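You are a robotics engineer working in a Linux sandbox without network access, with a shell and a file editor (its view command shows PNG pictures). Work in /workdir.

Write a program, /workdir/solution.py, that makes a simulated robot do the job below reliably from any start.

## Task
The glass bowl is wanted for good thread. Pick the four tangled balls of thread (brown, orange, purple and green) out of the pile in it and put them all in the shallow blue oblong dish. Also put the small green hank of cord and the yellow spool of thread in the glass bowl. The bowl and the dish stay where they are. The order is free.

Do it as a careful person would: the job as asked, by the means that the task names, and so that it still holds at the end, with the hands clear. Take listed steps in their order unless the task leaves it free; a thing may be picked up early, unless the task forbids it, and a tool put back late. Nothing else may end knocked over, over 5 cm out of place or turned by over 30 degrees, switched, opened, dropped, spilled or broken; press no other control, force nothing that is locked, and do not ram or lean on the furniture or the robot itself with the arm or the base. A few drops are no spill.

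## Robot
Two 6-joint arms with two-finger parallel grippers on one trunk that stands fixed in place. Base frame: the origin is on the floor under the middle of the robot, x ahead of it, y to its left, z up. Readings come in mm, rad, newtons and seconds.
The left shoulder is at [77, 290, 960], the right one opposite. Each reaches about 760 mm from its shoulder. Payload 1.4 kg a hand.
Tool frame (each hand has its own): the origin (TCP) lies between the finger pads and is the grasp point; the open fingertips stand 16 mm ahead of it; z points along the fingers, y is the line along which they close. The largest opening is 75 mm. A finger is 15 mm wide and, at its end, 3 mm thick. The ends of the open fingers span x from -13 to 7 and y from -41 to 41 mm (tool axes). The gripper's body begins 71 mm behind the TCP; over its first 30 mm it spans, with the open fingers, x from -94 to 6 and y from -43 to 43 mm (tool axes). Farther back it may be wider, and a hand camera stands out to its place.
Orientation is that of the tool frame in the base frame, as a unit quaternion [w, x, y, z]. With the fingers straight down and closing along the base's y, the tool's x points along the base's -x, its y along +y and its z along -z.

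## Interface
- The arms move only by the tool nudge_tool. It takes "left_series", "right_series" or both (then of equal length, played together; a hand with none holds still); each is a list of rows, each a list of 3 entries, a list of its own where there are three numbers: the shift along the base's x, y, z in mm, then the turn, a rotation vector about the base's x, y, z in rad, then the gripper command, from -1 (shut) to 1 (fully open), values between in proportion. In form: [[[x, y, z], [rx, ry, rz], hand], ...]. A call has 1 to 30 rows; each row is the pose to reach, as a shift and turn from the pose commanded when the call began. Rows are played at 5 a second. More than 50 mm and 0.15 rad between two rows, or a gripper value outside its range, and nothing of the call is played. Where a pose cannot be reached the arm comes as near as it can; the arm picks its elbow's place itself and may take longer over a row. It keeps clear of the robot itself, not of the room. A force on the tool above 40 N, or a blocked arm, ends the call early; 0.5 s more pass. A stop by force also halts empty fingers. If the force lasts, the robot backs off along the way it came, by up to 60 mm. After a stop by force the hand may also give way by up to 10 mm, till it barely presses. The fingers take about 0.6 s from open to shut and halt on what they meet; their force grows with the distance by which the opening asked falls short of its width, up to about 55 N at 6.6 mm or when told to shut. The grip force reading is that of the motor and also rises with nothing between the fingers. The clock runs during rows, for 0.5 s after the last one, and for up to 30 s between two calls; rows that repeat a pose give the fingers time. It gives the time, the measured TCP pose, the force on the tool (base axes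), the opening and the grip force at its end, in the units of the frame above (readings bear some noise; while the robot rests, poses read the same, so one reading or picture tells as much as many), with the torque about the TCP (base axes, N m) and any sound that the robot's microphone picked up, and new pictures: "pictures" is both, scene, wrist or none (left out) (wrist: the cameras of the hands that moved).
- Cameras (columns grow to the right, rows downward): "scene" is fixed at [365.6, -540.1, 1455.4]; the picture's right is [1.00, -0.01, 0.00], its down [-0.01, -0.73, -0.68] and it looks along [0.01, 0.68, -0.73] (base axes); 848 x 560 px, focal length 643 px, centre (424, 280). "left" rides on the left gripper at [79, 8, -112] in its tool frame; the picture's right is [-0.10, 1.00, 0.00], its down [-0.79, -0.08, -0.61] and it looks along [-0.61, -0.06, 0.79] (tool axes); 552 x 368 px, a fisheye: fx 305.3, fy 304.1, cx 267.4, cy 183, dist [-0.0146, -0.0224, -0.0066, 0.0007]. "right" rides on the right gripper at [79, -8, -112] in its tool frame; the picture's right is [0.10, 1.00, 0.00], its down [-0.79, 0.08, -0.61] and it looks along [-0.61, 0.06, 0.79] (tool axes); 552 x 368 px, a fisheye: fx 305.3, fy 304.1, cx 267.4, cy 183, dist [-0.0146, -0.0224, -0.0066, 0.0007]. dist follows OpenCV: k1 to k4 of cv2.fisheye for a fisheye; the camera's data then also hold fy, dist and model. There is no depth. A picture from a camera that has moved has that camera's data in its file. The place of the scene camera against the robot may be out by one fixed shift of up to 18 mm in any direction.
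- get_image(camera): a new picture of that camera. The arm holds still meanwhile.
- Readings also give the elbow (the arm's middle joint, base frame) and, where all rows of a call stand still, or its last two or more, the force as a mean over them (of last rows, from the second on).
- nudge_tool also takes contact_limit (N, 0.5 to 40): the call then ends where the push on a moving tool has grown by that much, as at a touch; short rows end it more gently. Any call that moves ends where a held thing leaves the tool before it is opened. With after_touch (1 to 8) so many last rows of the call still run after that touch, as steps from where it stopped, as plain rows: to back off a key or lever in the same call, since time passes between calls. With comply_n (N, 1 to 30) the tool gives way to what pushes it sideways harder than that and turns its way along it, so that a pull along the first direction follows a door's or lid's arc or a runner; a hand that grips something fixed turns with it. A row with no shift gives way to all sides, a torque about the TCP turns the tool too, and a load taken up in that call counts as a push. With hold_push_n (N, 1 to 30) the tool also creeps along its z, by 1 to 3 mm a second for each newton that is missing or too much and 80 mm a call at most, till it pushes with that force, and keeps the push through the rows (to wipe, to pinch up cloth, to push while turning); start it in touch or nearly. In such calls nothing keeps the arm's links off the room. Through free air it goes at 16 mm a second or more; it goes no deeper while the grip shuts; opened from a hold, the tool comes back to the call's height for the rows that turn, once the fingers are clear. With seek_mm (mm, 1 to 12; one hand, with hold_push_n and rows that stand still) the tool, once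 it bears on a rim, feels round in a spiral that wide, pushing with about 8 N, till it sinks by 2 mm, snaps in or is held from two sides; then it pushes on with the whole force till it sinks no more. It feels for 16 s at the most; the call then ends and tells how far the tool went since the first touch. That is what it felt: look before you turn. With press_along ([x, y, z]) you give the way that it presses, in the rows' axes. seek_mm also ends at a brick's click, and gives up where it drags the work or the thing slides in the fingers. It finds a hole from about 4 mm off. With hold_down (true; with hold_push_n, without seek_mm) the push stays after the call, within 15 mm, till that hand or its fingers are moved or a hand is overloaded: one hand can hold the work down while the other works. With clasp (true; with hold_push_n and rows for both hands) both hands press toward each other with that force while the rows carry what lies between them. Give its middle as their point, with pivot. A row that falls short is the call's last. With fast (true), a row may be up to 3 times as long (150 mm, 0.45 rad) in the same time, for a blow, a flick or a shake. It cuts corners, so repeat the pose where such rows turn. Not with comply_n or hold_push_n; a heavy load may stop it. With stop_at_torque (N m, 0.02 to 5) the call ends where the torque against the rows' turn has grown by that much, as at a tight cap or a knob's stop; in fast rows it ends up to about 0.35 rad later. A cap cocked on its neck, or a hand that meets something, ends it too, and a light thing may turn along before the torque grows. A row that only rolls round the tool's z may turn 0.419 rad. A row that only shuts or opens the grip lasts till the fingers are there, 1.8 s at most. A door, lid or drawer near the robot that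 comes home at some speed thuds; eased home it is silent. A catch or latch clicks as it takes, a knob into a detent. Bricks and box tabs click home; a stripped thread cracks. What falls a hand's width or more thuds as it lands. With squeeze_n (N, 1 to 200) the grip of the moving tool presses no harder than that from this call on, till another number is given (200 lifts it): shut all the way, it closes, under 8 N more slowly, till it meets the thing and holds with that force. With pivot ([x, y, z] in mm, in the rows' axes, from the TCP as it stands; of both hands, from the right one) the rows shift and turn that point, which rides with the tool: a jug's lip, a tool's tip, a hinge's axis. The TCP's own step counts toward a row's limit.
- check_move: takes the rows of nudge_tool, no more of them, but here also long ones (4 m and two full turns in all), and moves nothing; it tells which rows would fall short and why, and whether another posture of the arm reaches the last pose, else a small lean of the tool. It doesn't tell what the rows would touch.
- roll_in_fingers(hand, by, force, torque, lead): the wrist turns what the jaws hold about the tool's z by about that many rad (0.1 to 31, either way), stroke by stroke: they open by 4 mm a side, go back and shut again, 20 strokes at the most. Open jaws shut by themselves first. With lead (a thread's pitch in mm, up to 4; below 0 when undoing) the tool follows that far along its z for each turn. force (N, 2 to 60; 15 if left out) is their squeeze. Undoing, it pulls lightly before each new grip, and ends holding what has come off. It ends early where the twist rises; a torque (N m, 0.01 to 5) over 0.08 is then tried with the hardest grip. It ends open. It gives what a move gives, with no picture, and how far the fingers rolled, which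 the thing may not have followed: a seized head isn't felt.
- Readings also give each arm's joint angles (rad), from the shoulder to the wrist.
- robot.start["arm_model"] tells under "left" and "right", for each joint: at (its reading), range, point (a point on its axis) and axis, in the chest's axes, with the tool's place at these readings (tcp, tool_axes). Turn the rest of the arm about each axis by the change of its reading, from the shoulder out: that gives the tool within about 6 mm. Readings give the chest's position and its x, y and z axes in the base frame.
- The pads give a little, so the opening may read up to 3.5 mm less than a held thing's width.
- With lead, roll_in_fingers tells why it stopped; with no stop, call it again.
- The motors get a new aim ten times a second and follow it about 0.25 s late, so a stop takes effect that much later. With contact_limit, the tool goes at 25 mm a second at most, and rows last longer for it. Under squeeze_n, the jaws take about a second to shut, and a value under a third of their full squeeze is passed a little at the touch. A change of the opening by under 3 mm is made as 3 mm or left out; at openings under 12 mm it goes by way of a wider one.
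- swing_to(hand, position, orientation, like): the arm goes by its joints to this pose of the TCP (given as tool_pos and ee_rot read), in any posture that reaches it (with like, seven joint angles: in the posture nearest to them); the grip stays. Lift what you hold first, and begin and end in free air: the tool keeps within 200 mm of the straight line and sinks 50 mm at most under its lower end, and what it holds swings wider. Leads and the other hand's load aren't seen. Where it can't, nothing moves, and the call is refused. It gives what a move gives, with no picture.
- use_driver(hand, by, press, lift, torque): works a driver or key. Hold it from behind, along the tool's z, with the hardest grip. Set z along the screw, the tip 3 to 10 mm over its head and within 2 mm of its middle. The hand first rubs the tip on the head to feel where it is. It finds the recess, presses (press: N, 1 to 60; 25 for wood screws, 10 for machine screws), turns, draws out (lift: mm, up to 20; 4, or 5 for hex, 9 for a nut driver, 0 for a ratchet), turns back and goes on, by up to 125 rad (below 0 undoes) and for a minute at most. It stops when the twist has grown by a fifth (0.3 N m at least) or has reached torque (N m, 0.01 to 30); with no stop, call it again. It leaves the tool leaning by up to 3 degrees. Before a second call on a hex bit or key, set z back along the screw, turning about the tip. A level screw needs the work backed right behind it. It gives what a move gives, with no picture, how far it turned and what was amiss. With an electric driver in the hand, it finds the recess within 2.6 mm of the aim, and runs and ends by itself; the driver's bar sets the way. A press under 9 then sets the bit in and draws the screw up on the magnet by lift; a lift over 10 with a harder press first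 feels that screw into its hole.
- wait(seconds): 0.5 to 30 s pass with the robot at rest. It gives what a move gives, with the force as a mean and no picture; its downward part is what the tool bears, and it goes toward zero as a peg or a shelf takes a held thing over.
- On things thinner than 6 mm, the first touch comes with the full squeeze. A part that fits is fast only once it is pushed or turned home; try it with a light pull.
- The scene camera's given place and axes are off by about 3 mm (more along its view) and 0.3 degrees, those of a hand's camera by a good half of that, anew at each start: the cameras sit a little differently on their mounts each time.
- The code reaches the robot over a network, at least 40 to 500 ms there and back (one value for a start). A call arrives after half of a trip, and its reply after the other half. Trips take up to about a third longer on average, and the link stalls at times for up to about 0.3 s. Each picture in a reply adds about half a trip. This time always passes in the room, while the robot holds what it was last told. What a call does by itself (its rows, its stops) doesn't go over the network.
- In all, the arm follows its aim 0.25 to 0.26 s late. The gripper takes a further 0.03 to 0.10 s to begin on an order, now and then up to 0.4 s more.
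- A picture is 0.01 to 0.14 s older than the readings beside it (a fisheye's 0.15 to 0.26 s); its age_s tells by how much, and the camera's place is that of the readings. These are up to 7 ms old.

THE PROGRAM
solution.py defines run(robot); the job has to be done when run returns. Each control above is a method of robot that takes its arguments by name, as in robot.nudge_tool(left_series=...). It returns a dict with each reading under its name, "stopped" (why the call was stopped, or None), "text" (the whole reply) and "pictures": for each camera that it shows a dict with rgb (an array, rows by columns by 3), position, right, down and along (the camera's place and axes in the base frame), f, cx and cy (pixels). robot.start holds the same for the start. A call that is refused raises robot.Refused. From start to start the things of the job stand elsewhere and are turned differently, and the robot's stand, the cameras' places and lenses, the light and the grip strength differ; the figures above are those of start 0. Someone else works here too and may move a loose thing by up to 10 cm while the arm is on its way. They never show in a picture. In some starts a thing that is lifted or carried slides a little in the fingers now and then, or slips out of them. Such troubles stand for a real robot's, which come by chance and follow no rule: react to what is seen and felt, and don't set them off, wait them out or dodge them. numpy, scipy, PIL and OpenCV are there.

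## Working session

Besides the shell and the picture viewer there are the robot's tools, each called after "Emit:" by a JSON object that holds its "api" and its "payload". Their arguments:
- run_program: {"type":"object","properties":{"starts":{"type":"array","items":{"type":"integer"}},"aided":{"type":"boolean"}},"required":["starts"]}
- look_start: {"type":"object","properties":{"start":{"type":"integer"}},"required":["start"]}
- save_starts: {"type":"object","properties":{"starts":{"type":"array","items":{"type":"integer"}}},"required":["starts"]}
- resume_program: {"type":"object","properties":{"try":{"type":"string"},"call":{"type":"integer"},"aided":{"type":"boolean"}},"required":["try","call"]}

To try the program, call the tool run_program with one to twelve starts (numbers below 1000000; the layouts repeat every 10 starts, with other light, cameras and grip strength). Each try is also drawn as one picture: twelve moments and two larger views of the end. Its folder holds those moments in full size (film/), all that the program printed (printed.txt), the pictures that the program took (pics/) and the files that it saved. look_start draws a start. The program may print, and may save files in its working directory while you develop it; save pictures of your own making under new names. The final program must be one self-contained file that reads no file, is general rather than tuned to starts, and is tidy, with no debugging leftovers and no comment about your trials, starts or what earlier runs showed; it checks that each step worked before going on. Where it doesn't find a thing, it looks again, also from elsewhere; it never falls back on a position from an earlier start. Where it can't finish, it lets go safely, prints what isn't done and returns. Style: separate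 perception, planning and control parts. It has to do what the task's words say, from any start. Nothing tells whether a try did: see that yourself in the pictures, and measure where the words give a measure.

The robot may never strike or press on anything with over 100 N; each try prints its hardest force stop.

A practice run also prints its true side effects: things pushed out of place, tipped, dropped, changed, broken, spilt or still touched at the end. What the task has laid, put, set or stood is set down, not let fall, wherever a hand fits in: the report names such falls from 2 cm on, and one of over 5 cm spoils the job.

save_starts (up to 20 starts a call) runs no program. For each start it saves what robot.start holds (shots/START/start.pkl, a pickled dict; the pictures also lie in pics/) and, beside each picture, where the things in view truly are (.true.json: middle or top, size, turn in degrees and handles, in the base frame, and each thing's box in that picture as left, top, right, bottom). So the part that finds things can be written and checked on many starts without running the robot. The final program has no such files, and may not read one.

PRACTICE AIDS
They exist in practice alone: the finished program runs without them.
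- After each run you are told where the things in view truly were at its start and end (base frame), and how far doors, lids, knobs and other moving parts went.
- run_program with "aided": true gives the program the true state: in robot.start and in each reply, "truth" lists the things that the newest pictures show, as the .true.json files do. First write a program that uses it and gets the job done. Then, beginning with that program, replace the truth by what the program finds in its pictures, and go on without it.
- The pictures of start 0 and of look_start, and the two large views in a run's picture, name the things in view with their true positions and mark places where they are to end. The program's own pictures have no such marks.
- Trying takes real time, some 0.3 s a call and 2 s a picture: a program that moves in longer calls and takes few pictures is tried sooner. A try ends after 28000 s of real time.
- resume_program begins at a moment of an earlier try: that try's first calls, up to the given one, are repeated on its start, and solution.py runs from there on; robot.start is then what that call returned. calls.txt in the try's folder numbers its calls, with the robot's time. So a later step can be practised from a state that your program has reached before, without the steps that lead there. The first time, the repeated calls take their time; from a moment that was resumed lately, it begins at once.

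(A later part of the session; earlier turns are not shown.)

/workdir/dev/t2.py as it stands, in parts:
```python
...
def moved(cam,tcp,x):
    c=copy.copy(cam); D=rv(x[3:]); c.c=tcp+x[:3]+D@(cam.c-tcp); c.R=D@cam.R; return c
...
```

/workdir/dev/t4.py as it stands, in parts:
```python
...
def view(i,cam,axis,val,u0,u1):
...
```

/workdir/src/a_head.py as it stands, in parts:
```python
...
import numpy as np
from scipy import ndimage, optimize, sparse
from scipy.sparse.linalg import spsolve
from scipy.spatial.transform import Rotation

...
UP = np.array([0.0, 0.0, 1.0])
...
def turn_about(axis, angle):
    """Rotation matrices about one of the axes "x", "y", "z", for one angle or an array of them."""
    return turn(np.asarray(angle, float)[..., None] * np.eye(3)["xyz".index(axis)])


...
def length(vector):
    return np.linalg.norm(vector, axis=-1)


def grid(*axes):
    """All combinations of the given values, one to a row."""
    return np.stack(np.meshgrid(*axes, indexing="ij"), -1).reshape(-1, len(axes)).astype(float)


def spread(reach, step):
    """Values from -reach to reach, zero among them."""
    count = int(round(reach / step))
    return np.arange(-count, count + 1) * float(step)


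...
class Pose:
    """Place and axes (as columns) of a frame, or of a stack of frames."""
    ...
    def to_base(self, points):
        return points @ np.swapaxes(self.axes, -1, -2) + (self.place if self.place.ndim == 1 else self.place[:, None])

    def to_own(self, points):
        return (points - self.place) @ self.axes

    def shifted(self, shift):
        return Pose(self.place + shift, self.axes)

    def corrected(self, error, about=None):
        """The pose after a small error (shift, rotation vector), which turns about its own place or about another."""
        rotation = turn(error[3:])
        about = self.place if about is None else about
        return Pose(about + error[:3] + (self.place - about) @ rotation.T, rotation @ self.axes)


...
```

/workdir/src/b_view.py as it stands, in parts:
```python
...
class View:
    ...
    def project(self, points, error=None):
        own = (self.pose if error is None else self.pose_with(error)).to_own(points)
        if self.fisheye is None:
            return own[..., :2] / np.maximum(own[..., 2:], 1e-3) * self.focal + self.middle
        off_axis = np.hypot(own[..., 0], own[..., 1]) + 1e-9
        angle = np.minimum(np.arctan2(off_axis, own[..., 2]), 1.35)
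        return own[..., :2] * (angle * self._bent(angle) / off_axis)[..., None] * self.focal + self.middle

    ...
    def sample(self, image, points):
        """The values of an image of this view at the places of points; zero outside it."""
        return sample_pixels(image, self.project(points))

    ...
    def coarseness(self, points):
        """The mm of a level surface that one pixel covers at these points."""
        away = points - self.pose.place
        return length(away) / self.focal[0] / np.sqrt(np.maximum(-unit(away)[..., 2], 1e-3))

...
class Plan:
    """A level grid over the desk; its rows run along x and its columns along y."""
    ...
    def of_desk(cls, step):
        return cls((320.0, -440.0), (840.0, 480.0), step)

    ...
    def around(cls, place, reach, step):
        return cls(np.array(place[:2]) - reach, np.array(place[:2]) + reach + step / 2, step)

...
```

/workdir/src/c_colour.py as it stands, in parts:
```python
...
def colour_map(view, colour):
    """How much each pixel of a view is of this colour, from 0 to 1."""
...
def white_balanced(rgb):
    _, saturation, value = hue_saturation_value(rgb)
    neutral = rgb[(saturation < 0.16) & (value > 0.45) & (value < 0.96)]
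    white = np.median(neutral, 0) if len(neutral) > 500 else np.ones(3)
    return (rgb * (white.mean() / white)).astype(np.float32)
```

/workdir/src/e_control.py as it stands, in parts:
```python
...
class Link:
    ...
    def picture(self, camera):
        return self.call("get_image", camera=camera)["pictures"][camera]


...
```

```bash
cd /workdir; cat > src/c_things.py <<'E'


# ----------------------------------------------------------------------------------------------------------------------
# Perception: the things
# ----------------------------------------------------------------------------------------------------------------------

BALL_COLOURS = ("brown", "orange", "purple", "green")
LOOSE_COLOURS = BALL_COLOURS + ("teal", "yellow")


def rings(radii, heights, count=24):
    angles = np.linspace(0, 2 * np.pi, count, endpoint=False)
    return np.array([[r * np.cos(a), r * np.sin(a), z] for r, z in zip(radii, heights) for a in angles])


def spheroid(radius, half_length):
    latitudes = np.linspace(-np.pi / 2, np.pi / 2, 11)
    return rings(radius * np.cos(latitudes), half_length * np.sin(latitudes), 16)


def lying(yaw):
    """Axes whose z is level and has this heading."""
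    return turn_about("z", yaw) @ turn_about("y", np.pi / 2)


def freedoms(shifts, turns, shift_axes, turn_axes):
    """The ways in which a pose may be off, as rows (shift, rotation vector), from the doubts along and about axes."""
    rows = linalg.block_diag((shift_axes * shifts).T, (turn_axes * turns).T)
    return rows[rows.any(1)]


class Evidence:
    """What a view says for (1) and against (-1) a colour, pixel by pixel; 0 where something else may be in front."""

    def __init__(self, view, colour, gap_px):
        disc = cv2.getStructuringElement(cv2.MORPH_ELLIPSE, (2 * gap_px + 1,) * 2)
        own = cv2.morphologyEx(colour_map(view, colour) * view.free, cv2.MORPH_CLOSE, disc)
        loose = np.max([colour_map(view, other) for other in LOOSE_COLOURS + (colour,)], 0)
        against = (1 - np.maximum(own, cv2.morphologyEx(loose, cv2.MORPH_CLOSE, disc))) * view.free
        self.view = view
        self.image = np.dstack([own - against, own + against])
        self.sums = np.cumsum(self.image, 1) - self.image / 2

    @classmethod
    def of(cls, view, colour, gap, distance):
        """The evidence after gaps of so many mm in the colour of a thing at this distance are closed."""
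        key = (colour, int(np.clip(round(gap / 2 * view.focal[0] / distance), 0, 16)))
        if key not in view.colours:
            view.colours[key] = cls(view, *key)
        return view.colours[key]

    def within(self, points):
        """Over the convex outline of these points: the evidence's sum, the pixels that tell, and all pixels."""
        hull = cv2.convexHull(self.view.project(points).astype(np.float32))
        corners = hull[:, 0]
        edges = np.roll(corners, -1, 0) - corners
        top, bottom = np.clip([corners[:, 1].min(), corners[:, 1].max()], 0, len(self.sums) - 1)
        rows = top + (bottom - top) * (np.arange(48)[:, None] + 0.5) / 48
        crossings = corners[:, 0] + (rows - corners[:, 1]) * edges[:, 0] / np.where(edges[:, 1] == 0, 1, edges[:, 1])
        left = crossings[:, edges[:, 1] < 0].max(1, initial=0)
        right = crossings[:, edges[:, 1] > 0].min(1, initial=self.sums.shape[1] - 1)
        ends = np.float32([np.minimum(left, right), right]).clip(0)
        sums = cv2.remap(self.sums, ends, np.float32([rows[:, 0]] * 2), cv2.INTER_LINEAR).mean(1)
        return np.append((sums[1] - sums[0]) * (bottom - top), cv2.contourArea(hull))


class Solid:
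    """Something of a known convex shape and colour. It is found by laying its outline over pictures."""
    LEAST_SUPPORT = 0.1
    gap = 5.0  # the widest gap in its colour

    def __init__(self, name, colour, surface, radius):
        self.name, self.colour, self.surface, self.radius = name, colour, surface, radius
        self.pose = None

    def tally(self, view, pose, near):
        evidence = Evidence.of(view, self.colour, self.gap, length(near - view.pose.place))
        return evidence.within(pose.to_base(self.surface))

    def agreement(self, view, pose):
        """How well a view bears a pose out, from -1 to 1, and the share of the outline that it has a say on."""
        if view.pose.to_own(pose.place)[2] < 30:
            return 0.0, 0.0
        total, telling, area = self.tally(view, pose, pose.place)
        return total / max(telling, 1.0), telling / max(area, 1.0)

    def support(self, views, pose):
        """The agreement of all views together, which is less if they show little of the place."""
        agreement, shown = np.transpose([self.agreement(view, pose) for view in views])
        return agreement @ shown / (shown.sum() + 0.3)

    def fit(self, views, guess, ways):
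        """The pose that the views bear out best, off a guess in the given ways."""
        views = [view for view in views if self.agreement(view, guess)[1] > 0.05]
        weights = [(0.5 if view.tool is None else 1.0) / self.tally(view, guess, guess.place)[2] for view in views]
        steps = 1 / np.maximum(length(ways / [5, 5, 5, 0.2, 0.2, 0.2]), 1)

        def cost(values):
            pose = guess.corrected(values @ ways)
            found = sum(weight * self.tally(view, pose, guess.place)[0] for view, weight in zip(views, weights))
            return 0.035 * values @ values - found * self.radius / 17.5

        best = np.zeros(len(ways))
        for size in (1.0, -0.4):
            options = {"initial_simplex": np.vstack([best, best + size * np.diag(steps)]), "xatol": 0.02, "fatol": 1e-3}
            best = optimize.minimize(cost, best, method="Nelder-Mead", options=options).x
        return guess.corrected(best @ ways)

    def likely_places(self, views, heights, count, allowed=True):
        """Where on the desk, at any of these heights, the views agree on a patch of its colour and size."""
        plan = Plan.of_desk(3.0)
        images = [Evidence.of(view, self.colour, self.gap, view.pose.place[2] - heights[0] + 50).image for view in views]
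        scores = []
        for height in heights:
            total = sum(view.sample(image, plan.points(height)) for view, image in zip(views, images))
            inner, outer = (cv2.GaussianBlur(total, (0, 0), share * self.radius / plan.step) for share in (0.5, 1.3))
            scores.append((inner - 0.5 * outer).sum(-1) / (inner[..., 1] + 0.5))
        best, levels = np.max(scores, 0) * allowed, np.argmax(scores, 0)
        places = []
        for _ in range(count):
            cell = np.unravel_index(best.argmax(), best.shape)
            if best[cell] > 0.1:
                places.append(np.append(plan.xy[cell], heights[levels[cell]]))
                best[length(plan.xy - plan.xy[cell]) < 2 * self.radius] = 0
        return places

    def best_of(self, views, poses):
        """The pose with the most support, or None if none has enough."""
        supports = [self.support(views, pose) for pose in poses]
        return poses[np.argmax(supports)] if max(supports, default=-1) >= self.LEAST_SUPPORT else None

    def top(self, plan):
        """The height of its upper side over each cell of a plan; -inf beside it."""
        near = length(plan.xy - self.pose.place[:2]) < length(self.surface).max() + 1
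        faces = ConvexHull(self.pose.to_base(self.surface)).equations
        upward = faces[:, 2] >= 0
        levels = -(plan.xy[near] @ faces[:, :2].T + faces[:, 3]) / (faces[:, 2] + np.where(upward, 1e-6, -1e-6))
        upper, lower = levels[:, upward].min(1), levels[:, ~upward].max(1)
        heights = np.full(plan.shape, -np.inf)
        heights[near] = np.where(upper >= lower, upper, -np.inf)
        return heights


class Loose(Solid):
    """A thing to be moved. It is round about its own z."""
    turn_doubt = 0.0  # of that axis, at a rough guess
    fussiness = 0.0  # how much it matters that the fingers close square to that axis

    def attitudes(self):
        """Groups of ways in which it may rest."""
        return [[np.eye(3)]]

    def turn_doubts(self, axes):
        return [self.turn_doubt, self.turn_doubt, 0.0]

    def unrest(self, axes):
        """A cost of setting it down with these axes."""
        return np.zeros(axes.shape[:-2])

    def grip_points(self):
        return self.pose.place[None]

    def depth(self, axes):
        """How far its lowest point lies under its middle."""
        return -(axes[..., 2, :] @ self.surface.T).min(-1)

    def search(self, views, desk_height, allowed):
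        """Find it anywhere on the desk; its pose is None if the views do not show it."""
        places = self.likely_places(views, desk_height + np.arange(12.0, 65.0, 8.0), 3, allowed)
        poses = []
        for place in places + ([] if self.pose is None else [self.pose.place]):
            for group in self.attitudes():
                guess = max((Pose(place, axes) for axes in group), key=lambda pose: self.support(views, pose))
                pose = self.fit(views, guess, freedoms([20, 20, 20], self.turn_doubts(guess.axes), np.eye(3), guess.axes))
                if -9 < pose.place[2] - self.depth(pose.axes) - desk_height < 60:
                    poses.append(pose)
        self.pose = self.best_of(views, poses)

    def follow(self, view):
        """Update its place from one more picture. Tells whether that shows it about where it was."""
        turns = 0.4 * np.array(self.turn_doubts(self.pose.axes))
        pose = self.fit([view], self.pose, freedoms([10, 10, 0], turns, np.eye(3), self.pose.axes))
        if self.support([view], pose) < self.LEAST_SUPPORT or length(pose.place - self.pose.place) > 14:
            return False
        self.pose = pose
        return True

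    def in_fingers(self, view, hold):
        """Its pose in the tool's frame, from a picture of that hand and a guess; None if it is not between the fingers."""
        tool = view.tool.corrected(view.error)
        turns = [0.0, 0.25, 0.0] if self.fussiness else [0.0] * 3
        pose = self.fit([view], tool.carry(hold), freedoms([6, 1, 5], turns, tool.axes, tool.axes))
        return tool.relate(pose) if self.support([view], pose) >= self.LEAST_SUPPORT else None


class Ball(Loose):
    def __init__(self, colour):
        super().__init__(f"{colour} ball", colour, spheroid(17.5, 17.5), 17.5)

    def grip_points(self):
        return self.pose.place[None] - 2 * UP


class Hank(Loose):
    gap = 12.0
    turn_doubt = 0.35
    fussiness = 6.0

    def __init__(self):
        super().__init__("hank", "teal", spheroid(13.0, 24.0), 14.0)

    def attitudes(self):
        return [lying(np.radians(np.arange(0, 180, 20)))]

    def unrest(self, axes):
        return (axes[..., 2, 2] / 0.5) ** 2


class Spool(Loose):
    HALF_LENGTH = 27.5
    gap = 4.0
    turn_doubt = 0.25
    fussiness = 150.0

    def __init__(self):
        super().__init__("spool", "yellow", rings([13.7, 13.7], [-self.HALF_LENGTH, self.HALF_LENGTH]), 14.0)

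    def attitudes(self):
        return [[np.eye(3)], lying(np.radians(np.arange(0, 180, 15)))]

    def turn_doubts(self, axes):
        return [0.0] * 3 if abs(axes[2, 2]) > 0.99 else super().turn_doubts(axes)

    def unrest(self, axes):
        rise = np.minimum(axes[..., 2, 2] ** 2, 1)
        return np.minimum((1 - rise) / 0.07 ** 2, 10 + rise / 0.2 ** 2)

    def grip_points(self):
        return self.pose.place[None] + 10 * self.pose.axes[2, 2] * self.pose.axes[:, 2]

    def tally(self, view, pose, near):
        """Its side is yellow, and the end that faces the camera is white."""
        whole = super().tally(view, pose, near)
        facing = self.surface[:, 2] * pose.to_own(view.pose.place)[2] > self.HALF_LENGTH ** 2
        if not facing.any():
            return whole
        end, distance = pose.to_base(self.surface[facing]), length(near - view.pose.place)
        return (whole - Evidence.of(view, self.colour, self.gap, distance).within(end)
                + Evidence.of(view, "white", 8.0, distance).within(end) * [0.5, 0.5, 1.0])


class Slab(Solid):
    """A flat oblong thing. Its frame lies on the desk under its middle, with x along its length."""
    LEAST_SUPPORT = 0.35
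    WAYS = freedoms([20, 20, 0], [0, 0, 0.2], np.eye(3), np.eye(3))

    def __init__(self, name, colour, half_size, rounding, heights):
        self.half_size, self.height = np.array(half_size), heights[-1]
        straight = np.append(self.half_size - rounding, 0)
        corners = rings([rounding] * len(heights), heights, 16) + 1e-6
        sides = grid(spread(1, 0.25), [-1, 1], heights)
        surface = [corners + np.sign(corners) * straight, sides * [straight[0], half_size[1], 1],
                   sides[:, [1, 0, 2]] * [half_size[0], straight[1], 1]]
        super().__init__(name, colour, np.vstack(surface), half_size[1])

    def inside_by(self, points):
        """How far points lie inside its outline, seen from above."""
        return (self.half_size - np.abs((points[..., :2] - self.pose.place[:2]) @ self.pose.axes[:2, :2])).min(-1)

    def search(self, views, desk_height):
        guesses = [Pose(place - self.height * UP, turn_about("z", yaw))
                   for place in self.likely_places(views, [desk_height + self.height], 2) for yaw in np.radians([0, 45, 90, 135])]
        self.pose = self.best_of(views, [self.fit(views, guess, self.WAYS) for guess in guesses])


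class LaptopLid(Slab):
    gap = 12.0

    def __init__(self):
        super().__init__("laptop", "gaudy", (169.0, 119.0), 2.0, (28.5,))

    def top(self, plan):
        return np.where(self.inside_by(plan.xy) > -4, self.pose.place[2] + self.height, -np.inf)


class Dish(Slab):
    FLOOR, WALL = 3.0, 6.0

    def __init__(self):
        super().__init__("dish", "blue", (100.0, 50.0), 12.0, (0.0, 15.0))

    def follow(self, view):
        pose = self.fit([view], self.pose, 0.2 * self.WAYS)
        if self.support([view], pose) < self.LEAST_SUPPORT or length(pose.place - self.pose.place) > 14:
            return False
        self.pose = pose
        return True

    def top(self, plan):
        inside = self.inside_by(plan.xy)
        return self.pose.place[2] + np.select([inside > self.WALL, inside > -1], [self.FLOOR, self.height], -np.inf)

    def holds(self, thing):
        return self.inside_by(thing.pose.place) > 12 and thing.pose.place[2] - self.pose.place[2] < 40

    def spots(self):
        """Places on its floor for a thing, each with a cost: the middle of the dish is best."""
        own = grid(spread(60, 12), spread(20, 10), [self.FLOOR])
        return self.pose.to_base(own), (own[:, 0] / 70) ** 2


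class Bowl:
    """The glass bowl. It shows only as a haze, which ends at its rim. Its frame lies on the desk under its middle."""
    name = "bowl"
    RIM, HEIGHT, FLOOR, FLOOR_RADIUS = 74.0, 52.0, 7.0, 39.0
    LEAST_SUPPORT = 0.2

    def __init__(self):
        self.pose = None

    def _rim_response(self, view, plan, desk_height):
        """For each place of a plan, how well the haze steps up into a circle about it, and the share of that in view."""
        points = plan.points(desk_height + self.HEIGHT)
        free = np.float32(ndimage.minimum_filter(view.sample(view.free, points), 5) * (view.coarseness(points) < 2.5))
        roots = np.sqrt(white_balanced(view.rgb))
        haze = view.sample(roots.min(-1) - 0.6 * roots.max(-1), points)
        slope = ndimage.gaussian_filter(haze, 1.0, order=(1, 0)) + 1j * ndimage.gaussian_filter(haze, 1.0, order=(0, 1))
        gentle = free * 0.6 * np.abs(slope) / (0.3 ** 2 + np.abs(slope) ** 2)
        offsets = Plan.around((0, 0), 80, plan.step).xy
        ring = np.exp(-0.5 * ((length(offsets) - self.RIM) / 1.5) ** 2)
        inward = np.arctan2(-offsets[..., 1], -offsets[..., 0])

        def round_ring(image, weights):
            return cv2.filter2D(np.float32(image), -1, weights * ring / ring.sum(), borderType=cv2.BORDER_CONSTANT)

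        response = sum(round_ring(gentle * wave(order * np.angle(slope)), wave(order * inward))
                       for order in (1, 2, 3, 4) for wave in (np.cos, np.sin))
        return response / 4, round_ring(free, 1.0)

    def _best(self, views, desk_height, allowed):
        plan = Plan.of_desk(2.0)
        response, shown = np.sum([self._rim_response(view, plan, desk_height) for view in views], 0)
        support = response / (shown + 0.2 + 0.1 * len(views)) * allowed(plan.xy)
        cell = np.unravel_index(support.argmax(), support.shape)
        if support[cell] < self.LEAST_SUPPORT:
            return None
        weights = np.maximum(support - 0.7 * support[cell], 0) * (length(plan.xy - plan.xy[cell]) < 5)
        return Pose(np.append(plan.places(ndimage.center_of_mass(weights)), desk_height), np.eye(3))

    def search(self, views, desk_height):
        self.pose = self._best(views, desk_height, lambda places: True)

    def follow(self, view):
        pose = self._best([view], self.pose.place[2], lambda places: self.inside_by(places) > self.RIM - 14)
        self.pose = pose or self.pose
        return pose is not None

    def inside_by(self, points):
        return self.RIM - length(points[..., :2] - self.pose.place[:2])

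    def top(self, plan):
        radius = self.RIM - self.inside_by(plan.xy)
        profile = np.interp(radius, [self.FLOOR_RADIUS, self.RIM - 2], [self.FLOOR, self.HEIGHT])
        return np.where(radius < self.RIM + 2, self.pose.place[2] + profile, -np.inf)

    def holds(self, thing):
        return self.inside_by(thing.pose.place) > 18 and thing.pose.place[2] - self.pose.place[2] < self.HEIGHT + 15

    def spots(self):
        """Places on its floor for a thing, each with a cost: half way out leaves room for a second thing."""
        own = np.vstack([rings([12, 18, 23], [self.FLOOR] * 3, 16), [0, 0, self.FLOOR]])
        return self.pose.to_base(own), ((length(own[:, :2]) - 19) / 7) ** 2


class World:
    """What is known of the desk and of the things on it."""

    def __init__(self):
        self.map = None
        self.bowl, self.dish, self.laptop = Bowl(), Dish(), LaptopLid()
        self.balls = [Ball(colour) for colour in BALL_COLOURS]
        self.hank, self.spool = Hank(), Spool()
        self.loose = self.balls + [self.hank, self.spool]
        self.plan = Plan.of_desk(1.5)
        self.clutter = np.zeros(self.plan.shape)

    def home_of(self, thing):
        return self.dish if thing in self.balls else self.bowl

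    def is_home(self, thing):
        home = self.home_of(thing)
        return thing.pose is not None and home.pose is not None and home.holds(thing)

    def locate_all(self, views):
        """Find everything anew in these views, which show the desk as it is now."""
        for fixture in (self.laptop, self.dish, self.bowl):
            fixture.search(views, self.map.height)
        off_lid = True if self.laptop.pose is None else self.laptop.inside_by(Plan.of_desk(3.0).xy) < 0
        for thing in self.loose:
            thing.search(views, self.map.height, off_lid)
        self.clutter = self._black_things(views)

    def _black_things(self, views):
        """Heights over the desk for what is black in most views: thin, it is a cord; wide, it may be a mouse."""
        points = self.plan.points(self.map.height + 3)
        black = sum(view.sample(colour_map(view, "black") * view.free, points) for view in views)
        black = black / (sum(view.sample(view.free, points) for view in views) + 0.5) > 0.35
        for container in (self.bowl, self.dish):
            if container.pose is not None:
                black &= container.inside_by(self.plan.xy) < 0
        wide = cv2.morphologyEx(np.uint8(black), cv2.MORPH_OPEN, cv2.getStructuringElement(cv2.MORPH_ELLIPSE, (21, 21)))
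        return np.maximum(5.5 * black, 35.0 * wide)

    def heights(self, without=None):
        """The height of the top of everything over each cell of the plan."""
        things = [self.laptop, self.dish, self.bowl] + self.loose
        tops = [thing.top(self.plan) for thing in things if thing is not without and thing.pose is not None]
        return np.max(tops + [self.map.height + self.clutter], 0)
E
python - <<'E'
s=open('/workdir/src/a_head.py').read()
s=s.replace("from scipy import ndimage, optimize, sparse\nfrom scipy.sparse.linalg import spsolve\n","from scipy import linalg, ndimage, optimize, sparse\nfrom scipy.sparse.linalg import spsolve\nfrom scipy.spatial import ConvexHull\n")
s=s.replace('''    def shifted(self, shift):''','''    def carry(self, own):
        """The pose in the base frame of something that has this pose in this frame."""
        return Pose(self.place + self.axes @ own.place, self.axes @ own.axes)

    def relate(self, other):
        """The pose of something in this frame."""
        return Pose(self.to_own(other.place), self.axes.T @ other.axes)

    def shifted(self, shift):''')
open('/workdir/src/a_head.py','w').write(s)
E
cat > dev/t13.py <<'E'
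exec(open('/workdir/dev/lib.py').read())
C=pickle.load(open('dev/cache.pkl','rb')); ims=[]; Ws=[]
for M,V,T in C:
    W=World(); W.map=M; t0=time.time(); W.locate_all(V[:7]); dt=time.time()-t0
    things={b.colour:b for b in W.balls}; things.update({'cord hank':W.hank,'thread spool':W.spool,'washing tablet dish':W.dish,'laptop':W.laptop,'glass bowl':W.bowl})
    off=np.median([t.pose.place-T[k]['centre'] for k,t in things.items() if t.pose is not None],0); off[2]=M.height-742
    print('%.1fs'%dt,end=' ')
    for k,t in things.items():
        if t.pose is None: print(k,'NONE',end=' ');continue
        e=t.pose.place-T[k]['centre']-off
        print(t.name[:3],'%.2f'%t.support(V[:7],t.pose) if k!='glass bowl' else '',e.round().astype(int) if t in W.loose else e[:2].round().astype(int),t.pose.axes[:,2] if t in(W.hank,W.spool) else '',end='')
    print()
    H=W.heights()-M.height; ims.append(cv2.applyColorMap(np.uint8(np.clip(np.sqrt(H/75)*255,0,255)),cv2.COLORMAP_VIRIDIS)[20:280,60:520])
    for v in V: v.colours={}
    W.map=type('M',(),{})(); Ws.append({k:getattr(W,k) for k in W.__dict__ if k!='map'}|{'h':M.height})
pickle.dump(Ws,open('dev/worlds.pkl','wb'))
ims.append(ims[0]*0)
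cv2.imwrite('dev/w.png',np.vstack([np.hstack(ims[i:i+3]) for i in (0,3,6,9)]))
E
python dev/t13.py
```

```text
8.2s bro 0.56 [-1  1  3] ora 0.58 [-1  0  5] pur 0.45 [4 1 0] gre 0.64 [ 0 -2  3] han 0.56 [ 2  0 -1] [1.  0.2 0.1]spo 0.41 [ 0  1 -5] [0. 0. 1.]dis 0.86 [ 1 -4] lap 0.83 [5 1] bow  [ 0 -2] 
7.5s bro 0.62 [-2  0  3] ora 0.63 [-1  0  5] pur 0.48 [ 3  1 -1] gre 0.74 [ 0 -1  3] han 0.69 [ 3  1 -4] [ 0.7  0.7 -0.2]spo 0.36 [ 0  1 -2] [0. 0. 1.]dis 0.87 [ 0 -4] lap 0.86 [3 0] bow  [-1 -1] 
7.5s bro 0.65 [-3  2  3] ora 0.59 [-1  2  5] pur 0.47 [ 3  2 -1] gre 0.72 [-1 -1  3] han 0.44 [ 0 -2 -1] [-0.9  0.3  0.3]spo 0.50 [ 250 -431   18] [-0.4  0.9  0.3]dis 0.84 [ 0 -2] lap 0.82 [2 2] bow  [-1  0] 
7.3s bro 0.63 [-1  2  3] ora 0.71 [-1  0  4] pur 0.44 [ 4  1 -1] gre 0.63 [ 0 -1  3] han 0.42 [ 0 -2 -2] [-0.9  0.4  0.2]spo 0.38 [ 0  1 -4] [0. 0. 1.]dis 0.84 [ 1 -5] lap 0.86 [4 1] bow  [ 0 -1] 
7.7s bro 0.45 [-2  1  1] ora 0.60 [-3  0  2] pur 0.55 [2 1 0] gre 0.76 [-1 -1  3] han 0.45 [ 1  0 -2] [-0.   0.9 -0.3]spo 0.34 [ 0 -1 -2] [0. 0. 1.]dis 0.81 [ 1 -5] lap 0.80 [6 1] bow  [-2  1] 
7.4s bro 0.62 [-1  0  1] ora 0.74 [-1  0  4] pur 0.43 [3 0 0] gre 0.73 [ 0 -2  3] han 0.46 [0 0 1] [1.  0.2 0.1]spo 0.39 [ 0  3 -6] [0. 0. 1.]dis 0.85 [ 2 -5] lap 0.86 [4 0] bow  [-1 -3] 
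7.9s bro 0.62 [-1  2  3] ora 0.72 [-1  0  4] pur 0.51 [3 1 0] gre 0.66 [-1  0  3] han 0.31 [ 1  3 -2] [ 0.3  0.8 -0.5]spo 0.35 [ 1  0 -1] [0. 0. 1.]dis 0.85 [ 0 -4] lap 0.85 [3 0] bow  [ 0 -1] 
8.0s bro 0.52 [-1  1  2] ora 0.53 [-1  0  2] pur 0.60 [3 0 0] gre 0.58 [ 0 -1  4] han 0.60 [-2 -1 -1] [ 0.8  0.1 -0.5]spo 0.42 [ 0  0 -3] [0. 0. 1.]dis 0.82 [ 1 -6] lap 0.81 [5 1] bow  [0 0] 
7.9s bro 0.57 [0 1 1] ora 0.75 [-2  0  4] pur 0.24 [4 0 0] gre 0.80 [ 0 -2  3] han 0.25 [2 2 8] [ 0.9  0.1 -0.3]spo 0.46 [-1  1 -3] [0. 0. 1.]dis 0.87 [ 2 -7] lap 0.86 [8 0] bow  [-2 -1] 
7.9s bro 0.64 [-2  2  2] ora 0.56 [-1  1  4] pur 0.46 [2 1 0] gre 0.71 [ 0 -1  3] han 0.68 [ 3 -3  1] [-0.2  0.9 -0.3]spo 0.24 [ 1 -1 -2] [0. 0. 1.]dis 0.83 [ 0 -3] lap 0.84 [1 0] bow  [-1  0] 
8.3s bro 0.40 [0 2 2] ora 0.39 [-1  0  4] pur 0.54 [ 3  0 -1] gre 0.54 [-1 -1  4] han 0.44 [ 0 -4  0] [ 0.8 -0.5 -0.3]spo 0.32 [ 0  0 -3] [0. 0. 1.]dis 0.81 [ 0 -5] lap 0.81 [4 1] bow  [0 0] 
```

View /workdir/dev/w.png

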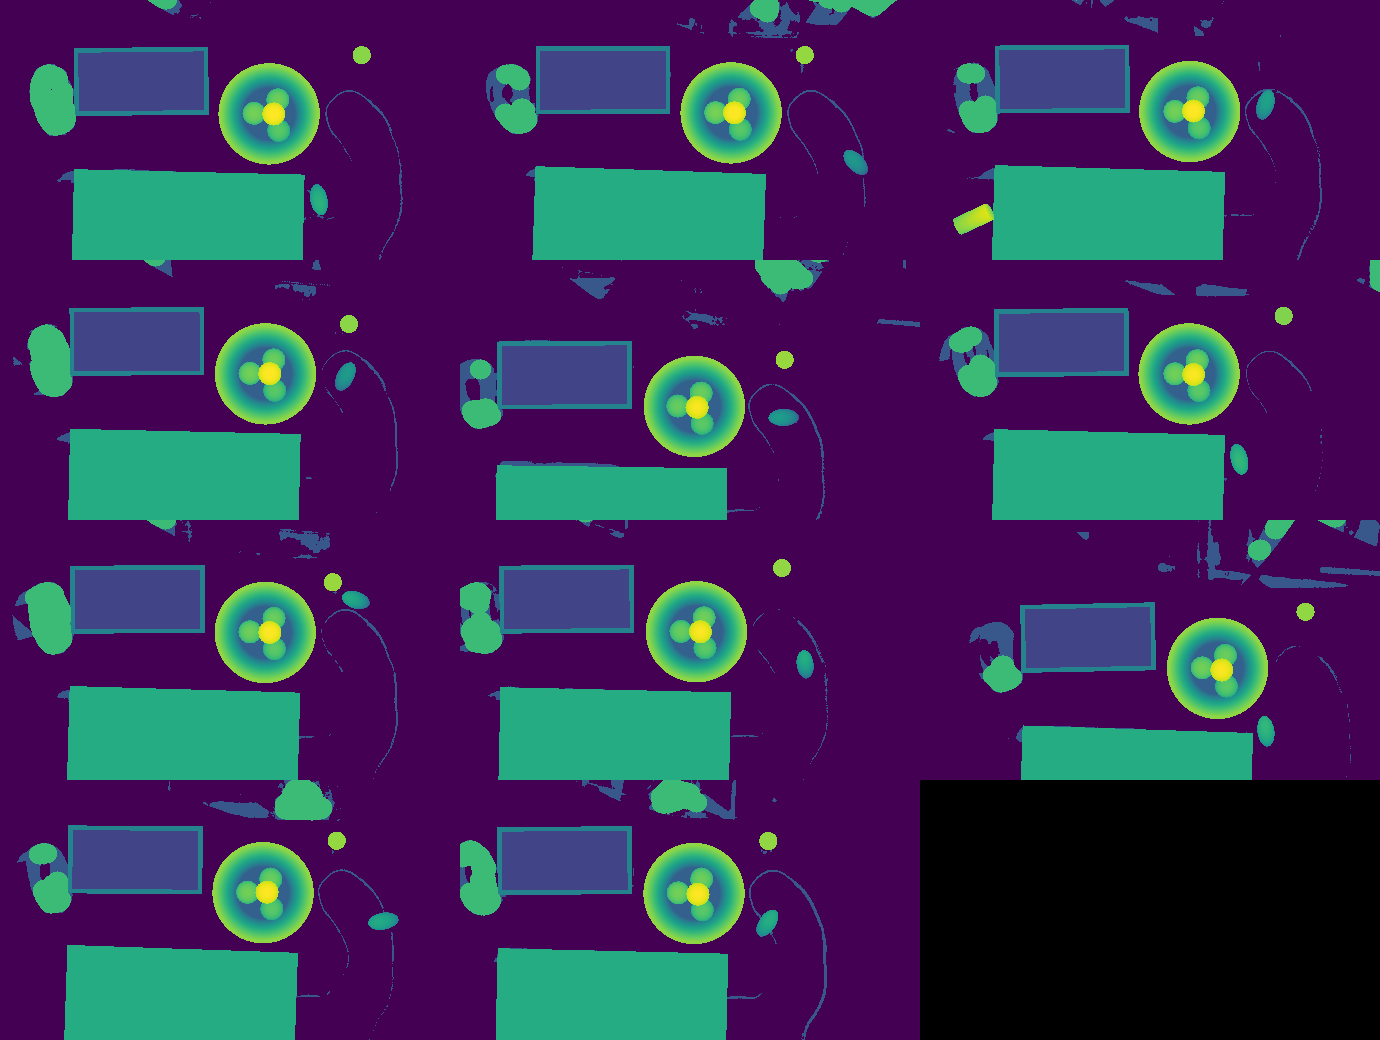

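```bash
cd /workdir; cat > dev/t16.py <<'E'
exec(open('/workdir/dev/lib.py').read())
C=pickle.load(open('dev/cache.pkl','rb')); Ws=pickle.load(open('dev/worlds.pkl','rb'))
rows=[]
for i in (0,4,7,9):
    M,V,T=C[i]; sp=Ws[i]['spool']; P=Pose(np.append(sp.pose.place[:2],M.height+28),np.eye(3)); row=[]
    for v in V:
        if sp.agreement(v,P)[1]<.3: continue
        c=v.project(P.place); k=3
        im=cv2.resize(cv2.getRectSubPix(v.rgb,(66,90),tuple(map(float,c))),None,fx=k,fy=k,interpolation=cv2.INTER_CUBIC)
        m=np.dstack([colour_map(v,'yellow'),colour_map(v,'white'),colour_map(v,'orange')])
        m=cv2.resize(cv2.getRectSubPix(np.uint8(m*255),(66,90),tuple(map(float,c))),None,fx=k,fy=k)
        for p in (v.project(P.to_base(sp.surface))-c+[33,45])*k:
            for x in(im,m): cv2.circle(x,tuple(map(int,p)),1,(0,200,255),-1)
        row+= [im,m]
    row=(row+[row[0]*0]*8)[:8]; rows.append(np.hstack(row))
cv2.imwrite('dev/w.png',np.vstack(rows)[...,::-1])
E
python dev/t16.py
```

```text
(no output)
```

View /workdir/dev/w.png

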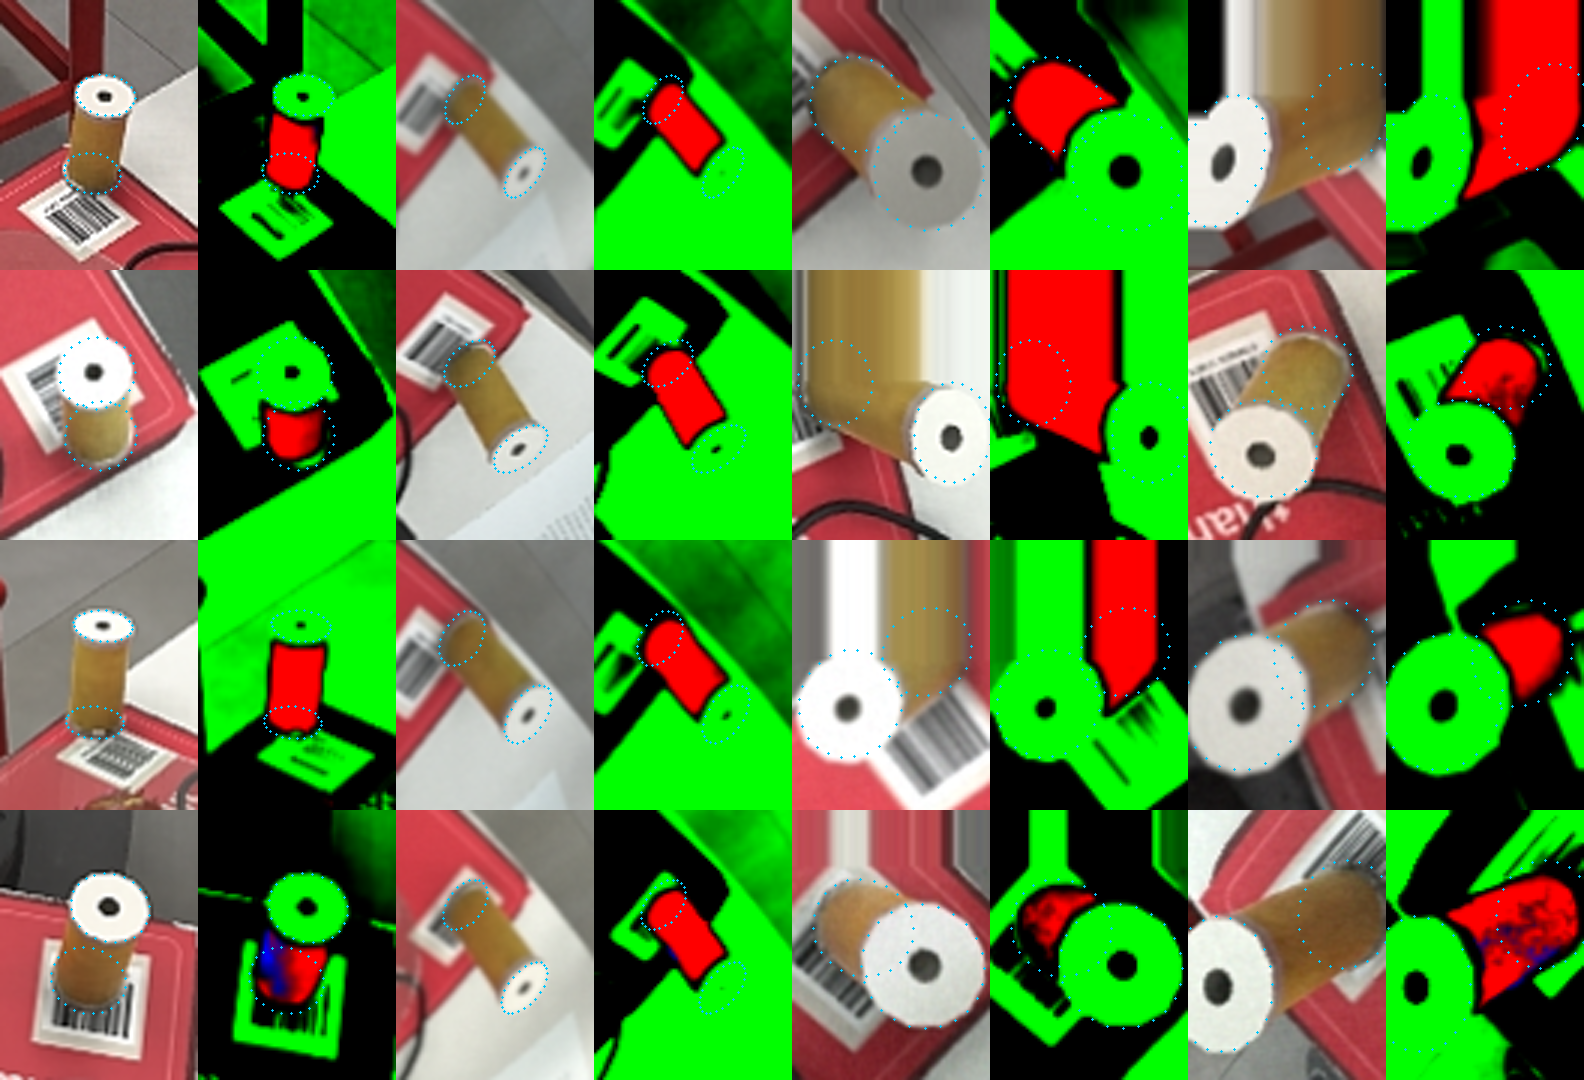

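```bash
cd /workdir; cat > dev/t17.py <<'E'
exec(open('/workdir/dev/lib.py').read())
C=pickle.load(open('dev/cache.pkl','rb')); Ws=pickle.load(open('dev/worlds.pkl','rb'))
D={}
def px(v,pts,cut=None):
    m=np.zeros(v.grey.shape,np.uint8); cv2.fillConvexPoly(m,cv2.convexHull(v.project(pts).astype(np.int32)),1)
    for c in cut or []: cv2.fillConvexPoly(m,cv2.convexHull(v.project(c).astype(np.int32)),0)
    colour_map(v,'white'); return v.colours['hsv'][:,(m>0)&(v.free>0)].T
for i,(M,V,T) in enumerate(C):
    W=Ws[i]
    for v in V:
        if i!=2:
            c=np.append(W['spool'].pose.place[:2],M.height+28)
            D.setdefault('spool',[]).append(px(v,c+rings([11,11],[-24,24]),[c+rings([15,15],[25,29])]))
        for b in W['balls']:
            cut=[o.pose.to_base(o.surface*1.15) for o in W['balls'] if length(o.pose.place-v.pose.place)<length(b.pose.place-v.pose.place)]
            D.setdefault(b.colour,[]).append(px(v,b.pose.to_base(b.surface*.8),cut))
    for v in V: v.colours={}
for k,d in D.items():
    a=np.vstack(d); a[:,0]=(a[:,0]+90)%360-90; a[:,1:]*=100
    print(k,len(a),*[np.percentile(a[:,j],[2,5,15,50,85,95,98]).round() for j in range(3)])
    med=np.array([np.median(x,0) for x in d if len(x)>60]); med[:,0]=(med[:,0]+90)%360-90; print('    per view median range',(med.min(0)*[1,100,100]).round(),(med.max(0)*[1,100,100]).round())
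E
python dev/t17.py
```

```text
spool 21973 [24. 27. 29. 34. 40. 43. 44.] [32. 41. 50. 61. 68. 71. 72.] [36. 38. 42. 51. 60. 64. 70.]
    per view median range [26. 44. 40.] [43. 73. 71.]
brown 91657 [-0.  4.  7. 10. 22. 34. 39.] [28. 34. 43. 54. 62. 67. 69.] [24. 27. 31. 39. 49. 56. 61.]
    per view median range [ 7. 48. 25.] [14. 63. 53.]
orange 36695 [14. 16. 18. 20. 21. 22. 22.] [54. 59. 66. 76. 82. 84. 85.] [34. 38. 47. 63. 76. 81. 84.]
    per view median range [16. 57. 35.] [21. 82. 81.]
purple 47600 [-33. -32. -31. -30. -21.  -3.  10.] [38. 41. 50. 62. 70. 73. 77.] [16. 19. 26. 40. 49. 53. 57.]
    per view median range [-32.  56.  19.] [-23.  70.  55.]
green 59052 [60. 71. 84. 93. 97. 98. 99.] [42. 45. 52. 63. 69. 72. 74.] [19. 25. 36. 48. 60. 65. 69.]
    per view median range [83. 46. 33.] [97. 69. 62.]
```

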